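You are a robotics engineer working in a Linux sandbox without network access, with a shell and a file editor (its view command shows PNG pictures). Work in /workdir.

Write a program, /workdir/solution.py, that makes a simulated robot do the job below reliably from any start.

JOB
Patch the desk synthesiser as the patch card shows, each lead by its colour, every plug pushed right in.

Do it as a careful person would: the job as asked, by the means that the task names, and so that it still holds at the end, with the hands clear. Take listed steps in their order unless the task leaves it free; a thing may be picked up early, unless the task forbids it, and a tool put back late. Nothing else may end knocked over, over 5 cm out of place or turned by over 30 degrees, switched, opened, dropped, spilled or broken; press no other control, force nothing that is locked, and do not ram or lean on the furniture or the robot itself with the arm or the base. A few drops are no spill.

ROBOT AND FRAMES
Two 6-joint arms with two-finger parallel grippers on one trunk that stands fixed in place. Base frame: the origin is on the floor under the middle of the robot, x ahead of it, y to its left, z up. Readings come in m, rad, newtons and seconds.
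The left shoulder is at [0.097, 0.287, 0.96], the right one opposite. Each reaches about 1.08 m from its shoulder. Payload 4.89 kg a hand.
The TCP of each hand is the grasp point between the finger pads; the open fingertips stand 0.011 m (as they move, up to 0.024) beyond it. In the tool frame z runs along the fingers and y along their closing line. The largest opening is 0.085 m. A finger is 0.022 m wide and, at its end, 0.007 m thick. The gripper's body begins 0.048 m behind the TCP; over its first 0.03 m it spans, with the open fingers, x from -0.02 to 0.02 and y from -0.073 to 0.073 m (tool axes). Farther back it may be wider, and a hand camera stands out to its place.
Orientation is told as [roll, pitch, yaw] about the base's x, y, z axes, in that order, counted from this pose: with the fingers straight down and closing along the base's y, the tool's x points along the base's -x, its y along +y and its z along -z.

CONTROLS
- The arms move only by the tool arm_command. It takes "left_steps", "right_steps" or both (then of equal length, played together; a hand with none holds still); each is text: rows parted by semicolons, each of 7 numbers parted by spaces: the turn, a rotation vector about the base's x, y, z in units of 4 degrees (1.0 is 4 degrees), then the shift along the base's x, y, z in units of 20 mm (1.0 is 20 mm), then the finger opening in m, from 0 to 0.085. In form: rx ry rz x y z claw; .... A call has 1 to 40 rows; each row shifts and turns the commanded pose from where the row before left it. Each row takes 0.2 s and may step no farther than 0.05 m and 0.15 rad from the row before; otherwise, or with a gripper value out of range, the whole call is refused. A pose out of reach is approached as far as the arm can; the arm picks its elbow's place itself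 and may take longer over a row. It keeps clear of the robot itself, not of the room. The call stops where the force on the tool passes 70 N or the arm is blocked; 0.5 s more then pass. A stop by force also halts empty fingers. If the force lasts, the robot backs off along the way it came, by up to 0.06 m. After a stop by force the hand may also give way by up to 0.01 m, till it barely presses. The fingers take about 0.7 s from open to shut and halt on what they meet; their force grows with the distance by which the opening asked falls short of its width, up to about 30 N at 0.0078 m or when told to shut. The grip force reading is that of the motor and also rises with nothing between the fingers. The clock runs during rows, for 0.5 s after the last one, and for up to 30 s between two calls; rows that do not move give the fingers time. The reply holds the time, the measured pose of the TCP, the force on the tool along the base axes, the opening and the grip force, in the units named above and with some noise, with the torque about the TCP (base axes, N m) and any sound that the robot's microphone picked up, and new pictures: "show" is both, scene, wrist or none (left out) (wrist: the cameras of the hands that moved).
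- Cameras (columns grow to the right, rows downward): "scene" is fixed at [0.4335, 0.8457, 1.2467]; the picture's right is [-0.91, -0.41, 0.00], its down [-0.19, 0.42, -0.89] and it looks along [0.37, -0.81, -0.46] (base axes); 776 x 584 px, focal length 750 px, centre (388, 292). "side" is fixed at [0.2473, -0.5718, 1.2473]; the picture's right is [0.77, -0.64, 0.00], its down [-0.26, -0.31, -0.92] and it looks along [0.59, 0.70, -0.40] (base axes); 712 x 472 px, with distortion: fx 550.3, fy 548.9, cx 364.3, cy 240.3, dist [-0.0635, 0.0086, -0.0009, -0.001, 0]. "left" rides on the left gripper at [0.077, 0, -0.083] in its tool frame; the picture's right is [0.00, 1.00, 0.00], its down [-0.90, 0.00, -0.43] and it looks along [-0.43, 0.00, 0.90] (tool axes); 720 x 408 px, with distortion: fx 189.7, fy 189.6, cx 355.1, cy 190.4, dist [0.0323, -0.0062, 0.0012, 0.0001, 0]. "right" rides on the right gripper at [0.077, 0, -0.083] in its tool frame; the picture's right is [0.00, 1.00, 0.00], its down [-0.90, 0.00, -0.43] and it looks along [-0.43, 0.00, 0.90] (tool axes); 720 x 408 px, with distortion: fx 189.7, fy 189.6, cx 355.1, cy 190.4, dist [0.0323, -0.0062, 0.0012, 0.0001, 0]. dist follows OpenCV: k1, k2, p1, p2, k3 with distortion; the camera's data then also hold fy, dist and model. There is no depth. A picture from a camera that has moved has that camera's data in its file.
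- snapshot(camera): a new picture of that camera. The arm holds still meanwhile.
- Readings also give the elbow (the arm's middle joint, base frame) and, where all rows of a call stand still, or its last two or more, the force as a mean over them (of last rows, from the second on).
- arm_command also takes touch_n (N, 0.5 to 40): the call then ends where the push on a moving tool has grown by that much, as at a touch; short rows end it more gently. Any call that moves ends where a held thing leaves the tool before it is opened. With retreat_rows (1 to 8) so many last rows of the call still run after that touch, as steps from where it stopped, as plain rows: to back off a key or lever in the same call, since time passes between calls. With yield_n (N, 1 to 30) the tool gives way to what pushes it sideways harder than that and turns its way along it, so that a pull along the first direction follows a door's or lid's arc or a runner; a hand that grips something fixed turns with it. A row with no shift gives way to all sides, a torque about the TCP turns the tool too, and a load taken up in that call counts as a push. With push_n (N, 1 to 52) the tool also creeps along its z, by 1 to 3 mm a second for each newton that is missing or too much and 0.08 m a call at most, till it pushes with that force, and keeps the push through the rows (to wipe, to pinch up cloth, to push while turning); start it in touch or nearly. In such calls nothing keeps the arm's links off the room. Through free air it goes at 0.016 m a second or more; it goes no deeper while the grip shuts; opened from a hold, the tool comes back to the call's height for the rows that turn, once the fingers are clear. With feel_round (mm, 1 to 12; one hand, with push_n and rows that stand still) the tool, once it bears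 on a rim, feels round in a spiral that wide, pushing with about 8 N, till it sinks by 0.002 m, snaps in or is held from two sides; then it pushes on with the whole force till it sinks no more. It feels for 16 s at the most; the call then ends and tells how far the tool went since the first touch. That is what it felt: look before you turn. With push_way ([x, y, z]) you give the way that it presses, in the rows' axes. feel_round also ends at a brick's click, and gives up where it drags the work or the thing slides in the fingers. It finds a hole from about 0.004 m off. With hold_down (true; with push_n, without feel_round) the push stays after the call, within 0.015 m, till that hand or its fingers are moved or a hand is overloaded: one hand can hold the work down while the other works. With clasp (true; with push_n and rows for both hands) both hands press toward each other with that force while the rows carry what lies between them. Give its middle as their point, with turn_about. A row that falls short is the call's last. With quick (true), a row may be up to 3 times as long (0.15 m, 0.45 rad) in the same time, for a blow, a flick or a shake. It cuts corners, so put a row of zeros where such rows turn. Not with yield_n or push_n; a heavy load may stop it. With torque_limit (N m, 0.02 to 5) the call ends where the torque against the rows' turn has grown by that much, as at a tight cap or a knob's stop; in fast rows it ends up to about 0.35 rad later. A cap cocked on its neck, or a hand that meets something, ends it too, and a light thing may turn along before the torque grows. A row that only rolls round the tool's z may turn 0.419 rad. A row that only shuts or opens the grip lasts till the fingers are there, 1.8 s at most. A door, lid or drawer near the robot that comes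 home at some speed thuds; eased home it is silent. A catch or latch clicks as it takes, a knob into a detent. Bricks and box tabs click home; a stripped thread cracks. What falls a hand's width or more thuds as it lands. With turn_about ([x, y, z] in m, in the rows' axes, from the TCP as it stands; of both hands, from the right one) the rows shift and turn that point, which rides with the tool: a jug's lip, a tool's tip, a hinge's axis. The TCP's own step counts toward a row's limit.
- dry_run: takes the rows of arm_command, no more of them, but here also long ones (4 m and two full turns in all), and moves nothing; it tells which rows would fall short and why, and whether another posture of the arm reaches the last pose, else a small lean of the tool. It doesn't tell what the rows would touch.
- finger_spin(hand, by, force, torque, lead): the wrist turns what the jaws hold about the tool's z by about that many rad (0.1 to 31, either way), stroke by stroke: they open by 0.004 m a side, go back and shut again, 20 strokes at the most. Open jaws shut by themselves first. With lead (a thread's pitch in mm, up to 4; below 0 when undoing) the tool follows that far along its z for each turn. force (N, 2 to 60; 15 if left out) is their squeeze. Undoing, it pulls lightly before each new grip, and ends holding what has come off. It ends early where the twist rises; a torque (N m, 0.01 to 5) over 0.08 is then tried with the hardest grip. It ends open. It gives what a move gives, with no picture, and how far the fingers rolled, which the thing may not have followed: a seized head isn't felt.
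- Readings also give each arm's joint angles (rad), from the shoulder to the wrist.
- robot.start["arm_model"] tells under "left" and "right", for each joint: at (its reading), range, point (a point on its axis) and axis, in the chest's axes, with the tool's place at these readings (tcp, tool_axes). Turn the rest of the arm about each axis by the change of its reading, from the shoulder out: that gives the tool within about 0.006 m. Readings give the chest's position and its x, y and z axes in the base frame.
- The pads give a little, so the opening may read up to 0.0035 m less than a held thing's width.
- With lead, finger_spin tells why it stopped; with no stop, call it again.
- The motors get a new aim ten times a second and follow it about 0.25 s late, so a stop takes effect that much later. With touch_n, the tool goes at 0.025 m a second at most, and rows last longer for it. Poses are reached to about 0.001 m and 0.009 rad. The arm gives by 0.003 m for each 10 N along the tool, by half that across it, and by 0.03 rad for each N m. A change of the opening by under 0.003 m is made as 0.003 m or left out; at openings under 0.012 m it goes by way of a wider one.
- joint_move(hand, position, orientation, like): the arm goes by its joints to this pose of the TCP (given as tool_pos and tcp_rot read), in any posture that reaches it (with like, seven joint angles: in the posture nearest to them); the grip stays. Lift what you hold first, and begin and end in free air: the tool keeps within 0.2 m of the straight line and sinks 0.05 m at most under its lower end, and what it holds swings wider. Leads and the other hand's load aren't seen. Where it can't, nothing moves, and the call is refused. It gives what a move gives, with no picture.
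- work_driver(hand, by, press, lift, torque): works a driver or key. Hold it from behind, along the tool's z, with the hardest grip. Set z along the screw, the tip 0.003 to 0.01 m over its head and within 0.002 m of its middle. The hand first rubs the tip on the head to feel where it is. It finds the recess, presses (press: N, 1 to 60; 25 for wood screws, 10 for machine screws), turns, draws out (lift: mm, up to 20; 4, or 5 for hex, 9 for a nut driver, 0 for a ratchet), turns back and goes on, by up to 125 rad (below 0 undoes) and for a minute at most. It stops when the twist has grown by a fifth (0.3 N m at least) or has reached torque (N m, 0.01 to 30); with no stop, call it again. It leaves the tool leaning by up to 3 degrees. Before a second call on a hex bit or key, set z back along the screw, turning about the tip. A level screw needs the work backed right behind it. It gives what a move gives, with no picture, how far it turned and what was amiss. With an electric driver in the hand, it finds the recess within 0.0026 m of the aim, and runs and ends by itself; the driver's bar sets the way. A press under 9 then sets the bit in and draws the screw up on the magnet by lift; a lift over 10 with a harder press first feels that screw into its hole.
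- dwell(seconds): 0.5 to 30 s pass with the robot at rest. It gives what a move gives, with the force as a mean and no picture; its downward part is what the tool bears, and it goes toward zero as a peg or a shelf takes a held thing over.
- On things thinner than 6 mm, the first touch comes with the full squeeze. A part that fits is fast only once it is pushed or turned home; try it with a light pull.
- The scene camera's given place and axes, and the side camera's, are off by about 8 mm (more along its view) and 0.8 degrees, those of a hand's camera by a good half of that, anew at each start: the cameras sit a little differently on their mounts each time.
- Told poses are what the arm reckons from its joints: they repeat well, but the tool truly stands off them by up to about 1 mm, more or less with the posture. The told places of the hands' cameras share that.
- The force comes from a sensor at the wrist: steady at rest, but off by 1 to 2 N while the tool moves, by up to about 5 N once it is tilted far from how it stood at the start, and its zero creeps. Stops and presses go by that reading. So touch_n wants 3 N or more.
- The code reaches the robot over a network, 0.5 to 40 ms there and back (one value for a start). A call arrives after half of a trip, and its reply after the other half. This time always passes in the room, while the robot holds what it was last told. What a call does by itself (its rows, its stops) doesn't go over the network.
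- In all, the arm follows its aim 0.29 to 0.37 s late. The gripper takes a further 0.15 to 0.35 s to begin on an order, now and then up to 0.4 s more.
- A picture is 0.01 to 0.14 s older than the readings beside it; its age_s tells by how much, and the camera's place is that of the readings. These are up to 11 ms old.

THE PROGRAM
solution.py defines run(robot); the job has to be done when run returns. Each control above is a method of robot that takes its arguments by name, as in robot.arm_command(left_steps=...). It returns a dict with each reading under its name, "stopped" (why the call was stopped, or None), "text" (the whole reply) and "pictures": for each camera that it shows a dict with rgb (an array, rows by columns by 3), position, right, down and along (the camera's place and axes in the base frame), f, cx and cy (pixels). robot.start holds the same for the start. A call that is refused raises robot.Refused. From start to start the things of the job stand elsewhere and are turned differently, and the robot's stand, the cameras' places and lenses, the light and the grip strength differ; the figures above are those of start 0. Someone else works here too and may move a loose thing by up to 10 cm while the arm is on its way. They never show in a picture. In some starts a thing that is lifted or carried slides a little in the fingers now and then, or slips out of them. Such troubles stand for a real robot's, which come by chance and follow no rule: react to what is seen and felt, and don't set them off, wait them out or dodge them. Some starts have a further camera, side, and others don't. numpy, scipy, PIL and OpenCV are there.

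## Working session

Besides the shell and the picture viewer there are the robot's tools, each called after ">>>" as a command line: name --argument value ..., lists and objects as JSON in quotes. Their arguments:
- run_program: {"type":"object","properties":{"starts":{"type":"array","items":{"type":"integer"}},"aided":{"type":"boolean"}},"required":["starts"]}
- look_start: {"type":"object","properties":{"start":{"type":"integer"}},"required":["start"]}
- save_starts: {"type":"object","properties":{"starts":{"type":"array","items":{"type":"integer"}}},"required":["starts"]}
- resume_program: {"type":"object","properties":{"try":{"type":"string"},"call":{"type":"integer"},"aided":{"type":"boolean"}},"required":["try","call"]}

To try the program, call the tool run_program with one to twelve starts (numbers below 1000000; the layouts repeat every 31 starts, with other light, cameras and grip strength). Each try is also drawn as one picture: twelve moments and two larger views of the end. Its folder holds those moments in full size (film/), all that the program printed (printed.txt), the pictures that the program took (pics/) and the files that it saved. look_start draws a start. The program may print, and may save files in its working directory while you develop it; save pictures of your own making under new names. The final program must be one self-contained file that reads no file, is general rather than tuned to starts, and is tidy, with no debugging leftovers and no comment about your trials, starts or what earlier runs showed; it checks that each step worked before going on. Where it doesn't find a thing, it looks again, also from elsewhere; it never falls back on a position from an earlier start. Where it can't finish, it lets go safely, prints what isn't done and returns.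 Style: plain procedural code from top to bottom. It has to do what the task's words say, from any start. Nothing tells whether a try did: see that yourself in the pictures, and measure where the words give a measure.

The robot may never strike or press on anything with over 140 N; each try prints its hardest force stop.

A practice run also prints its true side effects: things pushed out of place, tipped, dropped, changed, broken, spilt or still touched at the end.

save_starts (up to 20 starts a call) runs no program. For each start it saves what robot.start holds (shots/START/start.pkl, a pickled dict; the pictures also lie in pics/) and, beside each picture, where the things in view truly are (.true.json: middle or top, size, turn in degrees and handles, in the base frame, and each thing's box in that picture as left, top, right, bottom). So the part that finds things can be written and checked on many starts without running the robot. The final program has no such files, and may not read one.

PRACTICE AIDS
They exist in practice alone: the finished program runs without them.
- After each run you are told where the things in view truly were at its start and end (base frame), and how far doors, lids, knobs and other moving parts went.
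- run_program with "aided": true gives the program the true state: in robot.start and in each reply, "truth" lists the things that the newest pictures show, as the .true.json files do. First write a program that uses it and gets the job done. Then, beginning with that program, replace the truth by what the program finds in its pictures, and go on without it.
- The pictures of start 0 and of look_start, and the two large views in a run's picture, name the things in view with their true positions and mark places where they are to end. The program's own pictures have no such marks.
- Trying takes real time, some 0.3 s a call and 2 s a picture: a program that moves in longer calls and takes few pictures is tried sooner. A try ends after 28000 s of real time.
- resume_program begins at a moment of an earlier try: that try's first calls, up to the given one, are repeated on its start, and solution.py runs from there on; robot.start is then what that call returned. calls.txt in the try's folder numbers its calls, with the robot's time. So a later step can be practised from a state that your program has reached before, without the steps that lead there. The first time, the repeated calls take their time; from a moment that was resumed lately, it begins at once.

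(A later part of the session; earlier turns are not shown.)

>>> run_program --starts '[204,212,213,214,215,216,217,218,219,220,221,222]'

```text
start 204: the program ran to its end; ended at 827 s after 390 calls; force stops 0; side effects: none; picture: runs/019_start204/film.png
truly, at the start (base frame, m): yellow patch lead middle [0.781, 0.315, 0.747]; yellow patch plug middle [0.911, 0.332, 0.75], turned -90.0 degrees; yellow patch plug middle [0.912, 0.301, 0.75], turned -90.0 degrees; green patch lead middle [0.763, -0.33, 0.747]; green patch plug middle [0.894, -0.323, 0.75], turned -93.0 degrees; green patch plug middle [0.892, -0.354, 0.75], turned -93.0 degrees; red patch lead middle [0.781, 0.377, 0.747]; red patch plug middle [0.911, 0.394, 0.75], turned -90.0 degrees; red patch plug middle [0.911, 0.363, 0.75], turned -90.0 degrees; blue patch lead middle [0.782, 0.253, 0.747]; blue patch plug middle [0.912, 0.27, 0.75], turned -90.0 degrees; blue patch plug middle [0.912, 0.239, 0.75], turned -90.0 degrees; white patch lead middle [0.768, -0.246, 0.747]; white patch plug middle [0.899, -0.239, 0.75], turned -93.0 degrees; white patch plug middle [0.897, -0.27, 0.75], turned -93.0 degrees; left lead tray middle [0.808, 0.315, 0.745], turned -90.0 degrees
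truly, at the end (base frame, m): yellow patch lead middle [0.71, 0.045, 0.761]; yellow patch plug middle [0.835, 0.018, 0.78], turned -81.0 degrees; yellow patch plug middle [0.823, 0.098, 0.78], turned -81.0 degrees; green patch lead middle [0.715, 0.053, 0.769]; green patch plug middle [0.815, 0.152, 0.78], turned 99.0 degrees; green patch plug middle [0.839, -0.008, 0.78], turned -82.0 degrees; red patch lead middle [0.739, 0.003, 0.769]; red patch plug middle [0.819, 0.125, 0.78], turned -81.0 degrees; red patch plug middle [0.851, -0.088, 0.78], turned -82.0 degrees; blue patch lead middle [0.735, -0.034, 0.761]; blue patch plug middle [0.826, 0.071, 0.78], turned -81.0 degrees; blue patch plug middle [0.855, -0.115, 0.78], turned 98.0 degrees; white patch lead middle [0.714, -0.008, 0.765]; white patch plug middle [0.831, 0.045, 0.78], turned 100.0 degrees; white patch plug middle [0.842, -0.035, 0.78], turned -81.0 degrees; right lead tray middle [0.792, -0.29, 0.745], turned -93.0 degrees
fails 0 real 1421

start 212: the program ran to its end; ended at 823 s after 392 calls; force stops 0; side effects: none; picture: runs/019_start212/film.png
truly, at the start (base frame, m): yellow patch lead middle [0.753, 0.373, 0.747]; yellow patch plug middle [0.883, 0.386, 0.75], turned -91.0 degrees; yellow patch plug middle [0.883, 0.355, 0.75], turned -91.0 degrees; green patch lead middle [0.744, -0.267, 0.747]; green patch plug middle [0.876, -0.262, 0.75], turned -94.0 degrees; green patch plug middle [0.873, -0.293, 0.75], turned -94.0 degrees; red patch lead middle [0.754, 0.435, 0.747]; red patch plug middle [0.884, 0.449, 0.75], turned -91.0 degrees; red patch plug middle [0.884, 0.417, 0.75], turned -91.0 degrees; blue patch lead middle [0.752, 0.311, 0.747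]; blue patch plug middle [0.883, 0.324, 0.75], turned -91.0 degrees; blue patch plug middle [0.882, 0.294, 0.75], turned -91.0 degrees; white patch lead middle [0.751, -0.183, 0.747]; white patch plug middle [0.882, -0.178, 0.75], turned -94.0 degrees; white patch plug middle [0.88, -0.209, 0.75], turned -94.0 degrees; left lead tray middle [0.779, 0.372, 0.745], turned -91.0 degrees
truly, at the end (base frame, m): yellow patch lead middle [0.686, 0.15, 0.76]; yellow patch plug middle [0.812, 0.169, 0.78], turned -99.0 degrees; yellow patch plug middle [0.799, 0.089, 0.78], turned -100.0 degrees; green patch lead middle [0.696, 0.155, 0.767]; green patch plug middle [0.82, 0.222, 0.78], turned 90.0 degrees; green patch plug middle [0.795, 0.063, 0.78], turned -100.0 degrees; red patch lead middle [0.705, 0.104, 0.774]; red patch plug middle [0.816, 0.196, 0.78], turned -99.0 degrees; red patch plug middle [0.782, -0.017, 0.78], turned -100.0 degrees; blue patch lead middle [0.691, 0.064, 0.76]; blue patch plug middle [0.808, 0.142, 0.78], turned -99.0 degrees; blue patch plug middle [0.777, -0.044, 0.78], turned 80.0 degrees; white patch lead middle [0.676, 0.093, 0.763]; white patch plug middle [0.802, 0.116, 0.78], turned 85.0 degrees; white patch plug middle [0.791, 0.036, 0.78], turned -100.0 degrees; empty can middle [0.445, -0.61, 0.957], turned 180.0 degrees
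fails 0 real 1419

start 213: the program ran to its end; ended at 793 s after 374 calls; force stops 0; side effects: none; picture: runs/019_start213/film.png
truly, at the start (base frame, m): yellow patch lead middle [0.761, 0.307, 0.747]; yellow patch plug middle [0.89, 0.331, 0.75], turned -86.0 degrees; yellow patch plug middle [0.892, 0.3, 0.75], turned -86.0 degrees; green patch lead middle [0.759, -0.361, 0.747]; green patch plug middle [0.881, -0.312, 0.75], turned -75.0 degrees; green patch plug middle [0.889, -0.342, 0.75], turned -75.0 degrees; red patch lead middle [0.757, 0.369, 0.747]; red patch plug middle [0.886, 0.393, 0.75], turned -86.0 degrees; red patch plug middle [0.888, 0.362, 0.75], turned -86.0 degrees; blue patch lead middle [0.765, 0.245, 0.747]; blue patch plug middle [0.894, 0.269, 0.75], turned -86.0 degrees; blue patch plug middle [0.897, 0.239, 0.75], turned -86.0 degrees; white patch lead middle [0.737, -0.28, 0.747]; white patch plug middle [0.859, -0.231, 0.75], turned -75.0 degrees; white patch plug middle [0.867, -0.261, 0.75], turned -75.0 degrees
truly, at the end (base frame, m): yellow patch lead middle [0.711, 0.055, 0.759]; yellow patch plug middle [0.829, 0.094, 0.78], turned -87.0 degrees; yellow patch plug middle [0.834, 0.014, 0.78], turned -87.0 degrees; green patch lead middle [0.719, 0.06, 0.767]; green patch plug middle [0.828, 0.148, 0.78], turned -88.0 degrees; green patch plug middle [0.835, -0.013, 0.78], turned -88.0 degrees; red patch lead middle [0.735, 0.012, 0.769]; red patch plug middle [0.829, 0.121, 0.78], turned -87.0 degrees; red patch plug middle [0.838, -0.094, 0.78], turned 93.0 degrees; blue patch lead middle [0.734, -0.032, 0.761]; blue patch plug middle [0.831, 0.067, 0.78], turned -87.0 degrees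; blue patch plug middle [0.84, -0.121, 0.78], turned -88.0 degrees; white patch lead middle [0.713, 0.005, 0.757]; white patch plug middle [0.832, 0.04, 0.78], turned -87.0 degrees; white patch plug middle [0.835, -0.04, 0.78], turned -88.0 degrees; right lead tray middle [0.774, -0.314, 0.745], turned -75.0 degrees
fails 0 real 1388

start 214: the program ran to its end; ended at 936 s after 452 calls; force stops 0; side effects: none; picture: runs/019_start214/film.png
truly, at the start (base frame, m): yellow patch lead middle [0.806, 0.317, 0.747]; yellow patch plug middle [0.935, 0.34, 0.75], turned -87.0 degrees; yellow patch plug middle [0.937, 0.309, 0.75], turned -87.0 degrees; green patch lead middle [0.739, -0.33, 0.747]; green patch plug middle [0.87, -0.322, 0.75], turned -93.0 degrees; green patch plug middle [0.868, -0.353, 0.75], turned -93.0 degrees; red patch lead middle [0.802, 0.379, 0.747]; red patch plug middle [0.931, 0.402, 0.75], turned -87.0 degrees; red patch plug middle [0.933, 0.371, 0.75], turned -87.0 degrees; blue patch lead middle [0.81, 0.255, 0.747]; blue patch plug middle [0.939, 0.278, 0.75], turned -87.0 degrees; blue patch plug middle [0.941, 0.248, 0.75], turned -87.0 degrees; white patch lead middle [0.744, -0.246, 0.747]; white patch plug middle [0.875, -0.239, 0.75], turned -93.0 degrees; white patch plug middle [0.873, -0.27, 0.75], turned -93.0 degrees
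truly, at the end (base frame, m): yellow patch lead middle [0.758, 0.097, 0.771]; yellow patch plug middle [0.882, 0.121, 0.78], turned -114.0 degrees; yellow patch plug middle [0.85, 0.047, 0.78], turned -114.0 degrees; green patch lead middle [0.776, 0.135, 0.773]; green patch plug middle [0.905, 0.17, 0.78], turned 67.0 degrees; green patch plug middle [0.839, 0.022, 0.78], turned -114.0 degrees; red patch lead middle [0.757, 0.088, 0.771]; red patch plug middle [0.894, 0.145, 0.78], turned -113.0 degrees; red patch plug middle [0.806, -0.052, 0.78], turned -114.0 degrees; blue patch lead middle [0.742, 0.052, 0.765]; blue patch plug middle [0.872, 0.096, 0.78], turned -113.0 degrees; blue patch plug middle [0.795, -0.077, 0.78], turned -114.0 degrees; white patch lead middle [0.761, 0.1, 0.761]; white patch plug middle [0.828, -0.003, 0.78], turned 66.0 degrees; white patch plug middle [0.861, 0.071, 0.78], turned -114.0 degrees; right lead tray middle [0.768, -0.29, 0.745], turned -94.0 degrees
fails 1 real 1674

start 215: the program ran to its end; ended at 803 s after 392 calls; force stops 0; side effects: none; picture: runs/019_start215/film.png
truly, at the start (base frame, m): yellow patch lead middle [0.785, 0.203, 0.747]; yellow patch plug middle [0.914, 0.226, 0.75], turned -87.0 degrees; yellow patch plug middle [0.916, 0.195, 0.75], turned -87.0 degrees; green patch lead middle [0.734, -0.42, 0.747]; green patch plug middle [0.863, -0.4, 0.75], turned -88.0 degrees; green patch plug middle [0.865, -0.431, 0.75], turned -88.0 degrees; red patch lead middle [0.782, 0.265, 0.747]; red patch plug middle [0.911, 0.288, 0.75], turned -87.0 degrees; red patch plug middle [0.912, 0.256, 0.75], turned -87.0 degrees; blue patch lead middle [0.788, 0.141, 0.747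]; blue patch plug middle [0.918, 0.164, 0.75], turned -87.0 degrees; blue patch plug middle [0.919, 0.133, 0.75], turned -87.0 degrees; white patch lead middle [0.73, -0.336, 0.747]; white patch plug middle [0.86, -0.316, 0.75], turned -88.0 degrees; white patch plug middle [0.861, -0.347, 0.75], turned -88.0 degrees; right lead tray middle [0.758, -0.378, 0.745], turned -88.0 degrees
truly, at the end (base frame, m): yellow patch lead middle [0.68, -0.073, 0.762]; yellow patch plug middle [0.786, -0.024, 0.78], turned -78.0 degrees; yellow patch plug middle [0.802, -0.103, 0.78], turned -78.0 degrees; green patch lead middle [0.683, -0.077, 0.769]; green patch plug middle [0.775, 0.029, 0.78], turned 103.0 degrees; green patch plug middle [0.808, -0.13, 0.78], turned -79.0 degrees; red patch lead middle [0.703, -0.122, 0.771]; red patch plug middle [0.78, 0.002, 0.78], turned -78.0 degrees; red patch plug middle [0.823, -0.209, 0.78], turned 102.0 degrees; blue patch lead middle [0.706, -0.162, 0.76]; blue patch plug middle [0.79, -0.051, 0.78], turned -78.0 degrees; blue patch plug middle [0.829, -0.235, 0.78], turned -77.0 degrees; white patch lead middle [0.684, -0.133, 0.76]; white patch plug middle [0.797, -0.077, 0.78], turned -78.0 degrees; white patch plug middle [0.813, -0.156, 0.78], turned -78.0 degrees; right lead tray middle [0.759, -0.377, 0.745], turned -88.0 degrees
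fails 0 real 1441

start 216: the program ran to its end; ended at 793 s after 391 calls; force stops 0; side effects: none; picture: runs/019_start216/film.png
truly, at the start (base frame, m): yellow patch lead middle [0.772, 0.312, 0.747]; yellow patch plug middle [0.902, 0.329, 0.75], turned -89.0 degrees; yellow patch plug middle [0.902, 0.298, 0.75], turned -89.0 degrees; green patch lead middle [0.736, -0.315, 0.747]; green patch plug middle [0.866, -0.297, 0.75], turned -89.0 degrees; green patch plug middle [0.867, -0.328, 0.75], turned -89.0 degrees; red patch lead middle [0.771, 0.374, 0.747]; red patch plug middle [0.901, 0.391, 0.75], turned -89.0 degrees; red patch plug middle [0.901, 0.359, 0.75], turned -89.0 degrees; blue patch lead middle [0.772, 0.25, 0.747]; blue patch plug middle [0.902, 0.266, 0.75], turned -89.0 degrees; blue patch plug middle [0.903, 0.236, 0.75], turned -89.0 degrees; white patch lead middle [0.735, -0.231, 0.747]; white patch plug middle [0.865, -0.213, 0.75], turned -89.0 degrees; white patch plug middle [0.865, -0.244, 0.75], turned -89.0 degrees; right lead tray middle [0.762, -0.273, 0.745], turned -89.0 degrees
truly, at the end (base frame, m): yellow patch lead middle [0.704, 0.102, 0.759]; yellow patch plug middle [0.831, 0.112, 0.78], turned -103.0 degrees; yellow patch plug middle [0.812, 0.034, 0.78], turned -104.0 degrees; green patch lead middle [0.715, 0.108, 0.768]; green patch plug middle [0.845, 0.165, 0.78], turned -104.0 degrees; green patch plug middle [0.806, 0.007, 0.78], turned -104.0 degrees; red patch lead middle [0.72, 0.057, 0.772]; red patch plug middle [0.837, 0.139, 0.78], turned -103.0 degrees; red patch plug middle [0.787, -0.071, 0.78], turned -104.0 degrees; blue patch lead middle [0.708, 0.023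, 0.759]; blue patch plug middle [0.825, 0.086, 0.78], turned -103.0 degrees; blue patch plug middle [0.78, -0.097, 0.78], turned -104.0 degrees; white patch lead middle [0.693, 0.053, 0.763]; white patch plug middle [0.819, 0.06, 0.78], turned -104.0 degrees; white patch plug middle [0.8, -0.019, 0.78], turned -104.0 degrees; right lead tray middle [0.762, -0.273, 0.745], turned -89.0 degrees
fails 0 real 1402

start 217: the program ran to its end; ended at 791 s after 373 calls; force stops 0; side effects: none; picture: runs/019_start217/film.png
truly, at the start (base frame, m): yellow patch lead middle [0.757, 0.377, 0.747]; yellow patch plug middle [0.888, 0.387, 0.75], turned -92.0 degrees; yellow patch plug middle [0.887, 0.356, 0.75], turned -92.0 degrees; green patch lead middle [0.761, -0.264, 0.747]; green patch plug middle [0.892, -0.268, 0.75], turned -98.0 degrees; green patch plug middle [0.888, -0.298, 0.75], turned -98.0 degrees; red patch lead middle [0.76, 0.439, 0.747]; red patch plug middle [0.89, 0.449, 0.75], turned -92.0 degrees; red patch plug middle [0.889, 0.418, 0.75], turned -92.0 degrees; blue patch lead middle [0.755, 0.315, 0.747]; blue patch plug middle [0.886, 0.325, 0.75], turned -92.0 degrees; blue patch plug middle [0.884, 0.294, 0.75], turned -92.0 degrees; white patch lead middle [0.773, -0.181, 0.747]; white patch plug middle [0.904, -0.184, 0.75], turned -98.0 degrees; white patch plug middle [0.9, -0.215, 0.75], turned -98.0 degrees; right lead tray middle [0.793, -0.227, 0.745], turned -98.0 degrees
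truly, at the end (base frame, m): yellow patch lead middle [0.675, 0.1, 0.763]; yellow patch plug middle [0.79, 0.155, 0.78], turned -83.0 degrees; yellow patch plug middle [0.8, 0.075, 0.78], turned 94.0 degrees; green patch lead middle [0.681, 0.113, 0.768]; green patch plug middle [0.785, 0.209, 0.78], turned 97.0 degrees; green patch plug middle [0.802, 0.048, 0.78], turned -84.0 degrees; red patch lead middle [0.701, 0.064, 0.771]; red patch plug middle [0.786, 0.182, 0.78], turned -83.0 degrees; red patch plug middle [0.812, -0.032, 0.78], turned 84.0 degrees; blue patch lead middle [0.7, 0.024, 0.763]; blue patch plug middle [0.794, 0.128, 0.78], turned -83.0 degrees; blue patch plug middle [0.815, -0.059, 0.78], turned -83.0 degrees; white patch lead middle [0.679, 0.048, 0.765]; white patch plug middle [0.796, 0.101, 0.78], turned -85.0 degrees; white patch plug middle [0.806, 0.021, 0.78], turned -84.0 degrees; empty can middle [0.445, -0.61, 0.957], turned 180.0 degrees
fails 0 real 1381

start 218: the program ran to its end; ended at 775 s after 375 calls; force stops 0; side effects: none; picture: runs/019_start218/film.png
truly, at the start (base frame, m): yellow patch lead middle [0.743, 0.257, 0.747]; yellow patch plug middle [0.873, 0.275, 0.75], turned -89.0 degrees; yellow patch plug middle [0.873, 0.244, 0.75], turned -89.0 degrees; green patch lead middle [0.731, -0.375, 0.747]; green patch plug middle [0.861, -0.356, 0.75], turned -88.0 degrees; green patch plug middle [0.862, -0.387, 0.75], turned -88.0 degrees; red patch lead middle [0.742, 0.319, 0.747]; red patch plug middle [0.872, 0.337, 0.75], turned -89.0 degrees; red patch plug middle [0.872, 0.305, 0.75], turned -89.0 degrees; blue patch lead middle [0.744, 0.195, 0.747]; blue patch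 plug middle [0.874, 0.212, 0.75], turned -89.0 degrees; blue patch plug middle [0.874, 0.182, 0.75], turned -89.0 degrees; white patch lead middle [0.728, -0.291, 0.747]; white patch plug middle [0.858, -0.272, 0.75], turned -88.0 degrees; white patch plug middle [0.859, -0.303, 0.75], turned -88.0 degrees; left lead tray middle [0.769, 0.257, 0.745], turned -89.0 degrees
truly, at the end (base frame, m): yellow patch lead middle [0.722, 0.052, 0.758]; yellow patch plug middle [0.85, 0.063, 0.78], turned -105.0 degrees; yellow patch plug middle [0.829, -0.014, 0.78], turned -105.0 degrees; green patch lead middle [0.733, 0.064, 0.769]; green patch plug middle [0.864, 0.116, 0.78], turned -105.0 degrees; green patch plug middle [0.822, -0.04, 0.78], turned -105.0 degrees; red patch lead middle [0.737, 0.012, 0.772]; red patch plug middle [0.857, 0.09, 0.78], turned -105.0 degrees; red patch plug middle [0.801, -0.119, 0.78], turned -105.0 degrees; blue patch lead middle [0.726, -0.025, 0.757]; blue patch plug middle [0.843, 0.037, 0.78], turned -105.0 degrees; blue patch plug middle [0.794, -0.145, 0.78], turned -105.0 degrees; white patch lead middle [0.709, 0.01, 0.764]; white patch plug middle [0.836, 0.011, 0.78], turned -105.0 degrees; white patch plug middle [0.814, -0.066, 0.78], turned -105.0 degrees; right lead tray middle [0.756, -0.332, 0.745], turned -88.0 degrees
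fails 0 real 1405

start 219: the program ran to its end; ended at 859 s after 399 calls; force stops 0; side effects: none; picture: runs/019_start219/film.png
truly, at the start (base frame, m): yellow patch lead middle [0.751, 0.268, 0.747]; yellow patch plug middle [0.882, 0.284, 0.75], turned -90.0 degrees; yellow patch plug middle [0.882, 0.253, 0.75], turned -90.0 degrees; green patch lead middle [0.757, -0.363, 0.747]; green patch plug middle [0.887, -0.349, 0.75], turned -90.0 degrees; green patch plug middle [0.887, -0.38, 0.75], turned -90.0 degrees; red patch lead middle [0.751, 0.33, 0.747]; red patch plug middle [0.882, 0.346, 0.75], turned -90.0 degrees; red patch plug middle [0.882, 0.315, 0.75], turned -90.0 degrees; blue patch lead middle [0.751, 0.207, 0.747]; blue patch plug middle [0.882, 0.222, 0.75], turned -90.0 degrees; blue patch plug middle [0.881, 0.191, 0.75], turned -90.0 degrees; white patch lead middle [0.757, -0.279, 0.747]; white patch plug middle [0.888, -0.265, 0.75], turned -90.0 degrees; white patch plug middle [0.888, -0.296, 0.75], turned -90.0 degrees
truly, at the end (base frame, m): yellow patch lead middle [0.689, -0.022, 0.761]; yellow patch plug middle [0.801, 0.028, 0.78], turned -80.0 degrees; yellow patch plug middle [0.814, -0.052, 0.78], turned 99.0 degrees; green patch lead middle [0.698, -0.021, 0.767]; green patch plug middle [0.792, 0.081, 0.78], turned 100.0 degrees; green patch plug middle [0.818, -0.079, 0.78], turned -81.0 degrees; red patch lead middle [0.712, -0.068, 0.767]; red patch plug middle [0.797, 0.054, 0.78], turned -80.0 degrees; red patch plug middle [0.832, -0.158, 0.78], turned 103.0 degrees; blue patch lead middle [0.717, -0.107, 0.763]; blue patch plug middle [0.805, 0.001, 0.78], turned -80.0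 degrees; blue patch plug middle [0.836, -0.185, 0.78], turned -81.0 degrees; white patch lead middle [0.696, -0.082, 0.759]; white patch plug middle [0.81, -0.026, 0.78], turned -88.0 degrees; white patch plug middle [0.823, -0.105, 0.78], turned -81.0 degrees; left lead tray middle [0.778, 0.268, 0.745], turned -90.0 degrees
fails 0 real 1522

start 220: the program ran to its end; ended at 797 s after 387 calls; force stops 0; side effects: none; picture: runs/019_start220/film.png
truly, at the start (base frame, m): yellow patch lead middle [0.731, 0.318, 0.747]; yellow patch plug middle [0.861, 0.336, 0.75], turned -89.0 degrees; yellow patch plug middle [0.861, 0.305, 0.75], turned -89.0 degrees; green patch lead middle [0.755, -0.319, 0.747]; green patch plug middle [0.886, -0.31, 0.75], turned -93.0 degrees; green patch plug middle [0.884, -0.341, 0.75], turned -93.0 degrees; red patch lead middle [0.73, 0.38, 0.747]; red patch plug middle [0.86, 0.398, 0.75], turned -89.0 degrees; red patch plug middle [0.86, 0.366, 0.75], turned -89.0 degrees; blue patch lead middle [0.732, 0.256, 0.747]; blue patch plug middle [0.862, 0.273, 0.75], turned -89.0 degrees; blue patch plug middle [0.863, 0.243, 0.75], turned -89.0 degrees; white patch lead middle [0.758, -0.235, 0.747]; white patch plug middle [0.889, -0.226, 0.75], turned -93.0 degrees; white patch plug middle [0.888, -0.257, 0.75], turned -93.0 degrees; left lead tray middle [0.757, 0.318, 0.745], turned -89.0 degrees
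truly, at the end (base frame, m): yellow patch lead middle [0.717, 0.003, 0.757]; yellow patch plug middle [0.819, 0.084, 0.78], turned -76.0 degrees; yellow patch plug middle [0.836, 0.005, 0.78], turned -77.0 degrees; green patch lead middle [0.717, 0.031, 0.766]; green patch plug middle [0.806, 0.137, 0.78], turned 104.0 degrees; green patch plug middle [0.844, -0.021, 0.78], turned -77.0 degrees; red patch lead middle [0.74, -0.017, 0.768]; red patch plug middle [0.813, 0.11, 0.78], turned -76.0 degrees; red patch plug middle [0.863, -0.099, 0.78], turned -79.0 degrees; blue patch lead middle [0.746, -0.055, 0.766]; blue patch plug middle [0.825, 0.058, 0.78], turned -76.0 degrees; blue patch plug middle [0.869, -0.126, 0.78], turned -77.0 degrees; white patch lead middle [0.728, -0.043, 0.757]; white patch plug middle [0.831, 0.032, 0.78], turned 106.0 degrees; white patch plug middle [0.849, -0.047, 0.78], turned -77.0 degrees; left lead tray middle [0.757, 0.318, 0.745], turned -89.0 degrees
fails 0 real 1412

start 221: the program ran to its end; ended at 820 s after 391 calls; force stops 0; side effects: none; picture: runs/019_start221/film.png
truly, at the start (base frame, m): yellow patch lead middle [0.79, 0.272, 0.747]; yellow patch plug middle [0.919, 0.295, 0.75], turned -86.0 degrees; yellow patch plug middle [0.921, 0.264, 0.75], turned -86.0 degrees; green patch lead middle [0.757, -0.36, 0.747]; green patch plug middle [0.888, -0.344, 0.75], turned -90.0 degrees; green patch plug middle [0.888, -0.375, 0.75], turned -90.0 degrees; red patch lead middle [0.786, 0.334, 0.747]; red patch plug middle [0.915, 0.357, 0.75], turned -86.0 degrees; red patch plug middle [0.917, 0.326, 0.75], turned -86.0 degrees; blue patch lead middle [0.793, 0.21, 0.747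]; blue patch plug middle [0.923, 0.233, 0.75], turned -86.0 degrees; blue patch plug middle [0.925, 0.203, 0.75], turned -86.0 degrees; white patch lead middle [0.757, -0.276, 0.747]; white patch plug middle [0.887, -0.26, 0.75], turned -90.0 degrees; white patch plug middle [0.887, -0.291, 0.75], turned -90.0 degrees; right lead tray middle [0.784, -0.318, 0.745], turned -90.0 degrees
truly, at the end (base frame, m): yellow patch lead middle [0.723, -0.003, 0.761]; yellow patch plug middle [0.838, 0.036, 0.78], turned -86.0 degrees; yellow patch plug middle [0.844, -0.044, 0.78], turned 93.0 degrees; green patch lead middle [0.727, -0.003, 0.765]; green patch plug middle [0.833, 0.09, 0.78], turned 95.0 degrees; green patch plug middle [0.846, -0.071, 0.78], turned -86.0 degrees; red patch lead middle [0.744, -0.052, 0.769]; red patch plug middle [0.836, 0.063, 0.78], turned -85.0 degrees; red patch plug middle [0.85, -0.152, 0.78], turned 94.0 degrees; blue patch lead middle [0.741, -0.091, 0.764]; blue patch plug middle [0.839, 0.009, 0.78], turned -85.0 degrees; blue patch plug middle [0.853, -0.179, 0.78], turned -86.0 degrees; white patch lead middle [0.723, -0.061, 0.756]; white patch plug middle [0.84, -0.018, 0.78], turned -85.0 degrees; white patch plug middle [0.848, -0.098, 0.78], turned -86.0 degrees; right lead tray middle [0.784, -0.318, 0.745], turned -90.0 degrees
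fails 0 real 1417

start 222: the program ran to its end; ended at 819 s after 392 calls; force stops 0; side effects: none; picture: runs/019_start222/film.png
truly, at the start (base frame, m): yellow patch lead middle [0.802, 0.363, 0.747]; yellow patch plug middle [0.93, 0.39, 0.75], turned -85.0 degrees; yellow patch plug middle [0.933, 0.359, 0.75], turned -85.0 degrees; green patch lead middle [0.748, -0.267, 0.747]; green patch plug middle [0.88, -0.267, 0.75], turned -97.0 degrees; green patch plug middle [0.876, -0.298, 0.75], turned -97.0 degrees; red patch lead middle [0.796, 0.425, 0.747]; red patch plug middle [0.925, 0.451, 0.75], turned -85.0 degrees; red patch plug middle [0.927, 0.42, 0.75], turned -85.0 degrees; blue patch lead middle [0.807, 0.301, 0.747]; blue patch plug middle [0.935, 0.328, 0.75], turned -85.0 degrees; blue patch plug middle [0.938, 0.297, 0.75], turned -85.0 degrees; white patch lead middle [0.758, -0.184, 0.747]; white patch plug middle [0.889, -0.184, 0.75], turned -97.0 degrees; white patch plug middle [0.886, -0.214, 0.75], turned -97.0 degrees
truly, at the end (base frame, m): yellow patch lead middle [0.705, 0.161, 0.756]; yellow patch plug middle [0.805, 0.087, 0.78], turned -103.0 degrees; yellow patch plug middle [0.822, 0.166, 0.78], turned -103.0 degrees; green patch lead middle [0.707, 0.159, 0.765]; green patch plug middle [0.834, 0.219, 0.78], turned -103.0 degrees; green patch plug middle [0.799, 0.061, 0.78], turned -103.0 degrees; red patch lead middle [0.71, 0.108, 0.77]; red patch plug middle [0.828, 0.193, 0.78], turned -102.0 degrees; red patch plug middle [0.78, -0.018, 0.78], turned -97.0 degrees; blue patch lead middle [0.697, 0.07, 0.757]; blue patch plug middle [0.817, 0.14, 0.78], turned -102.0 degrees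; blue patch plug middle [0.775, -0.044, 0.78], turned -103.0 degrees; white patch lead middle [0.687, 0.106, 0.759]; white patch plug middle [0.811, 0.114, 0.78], turned -105.0 degrees; white patch plug middle [0.793, 0.035, 0.78], turned -103.0 degrees; empty can middle [0.445, -0.61, 0.957], turned 180.0 degrees
fails 0 real 1436
```

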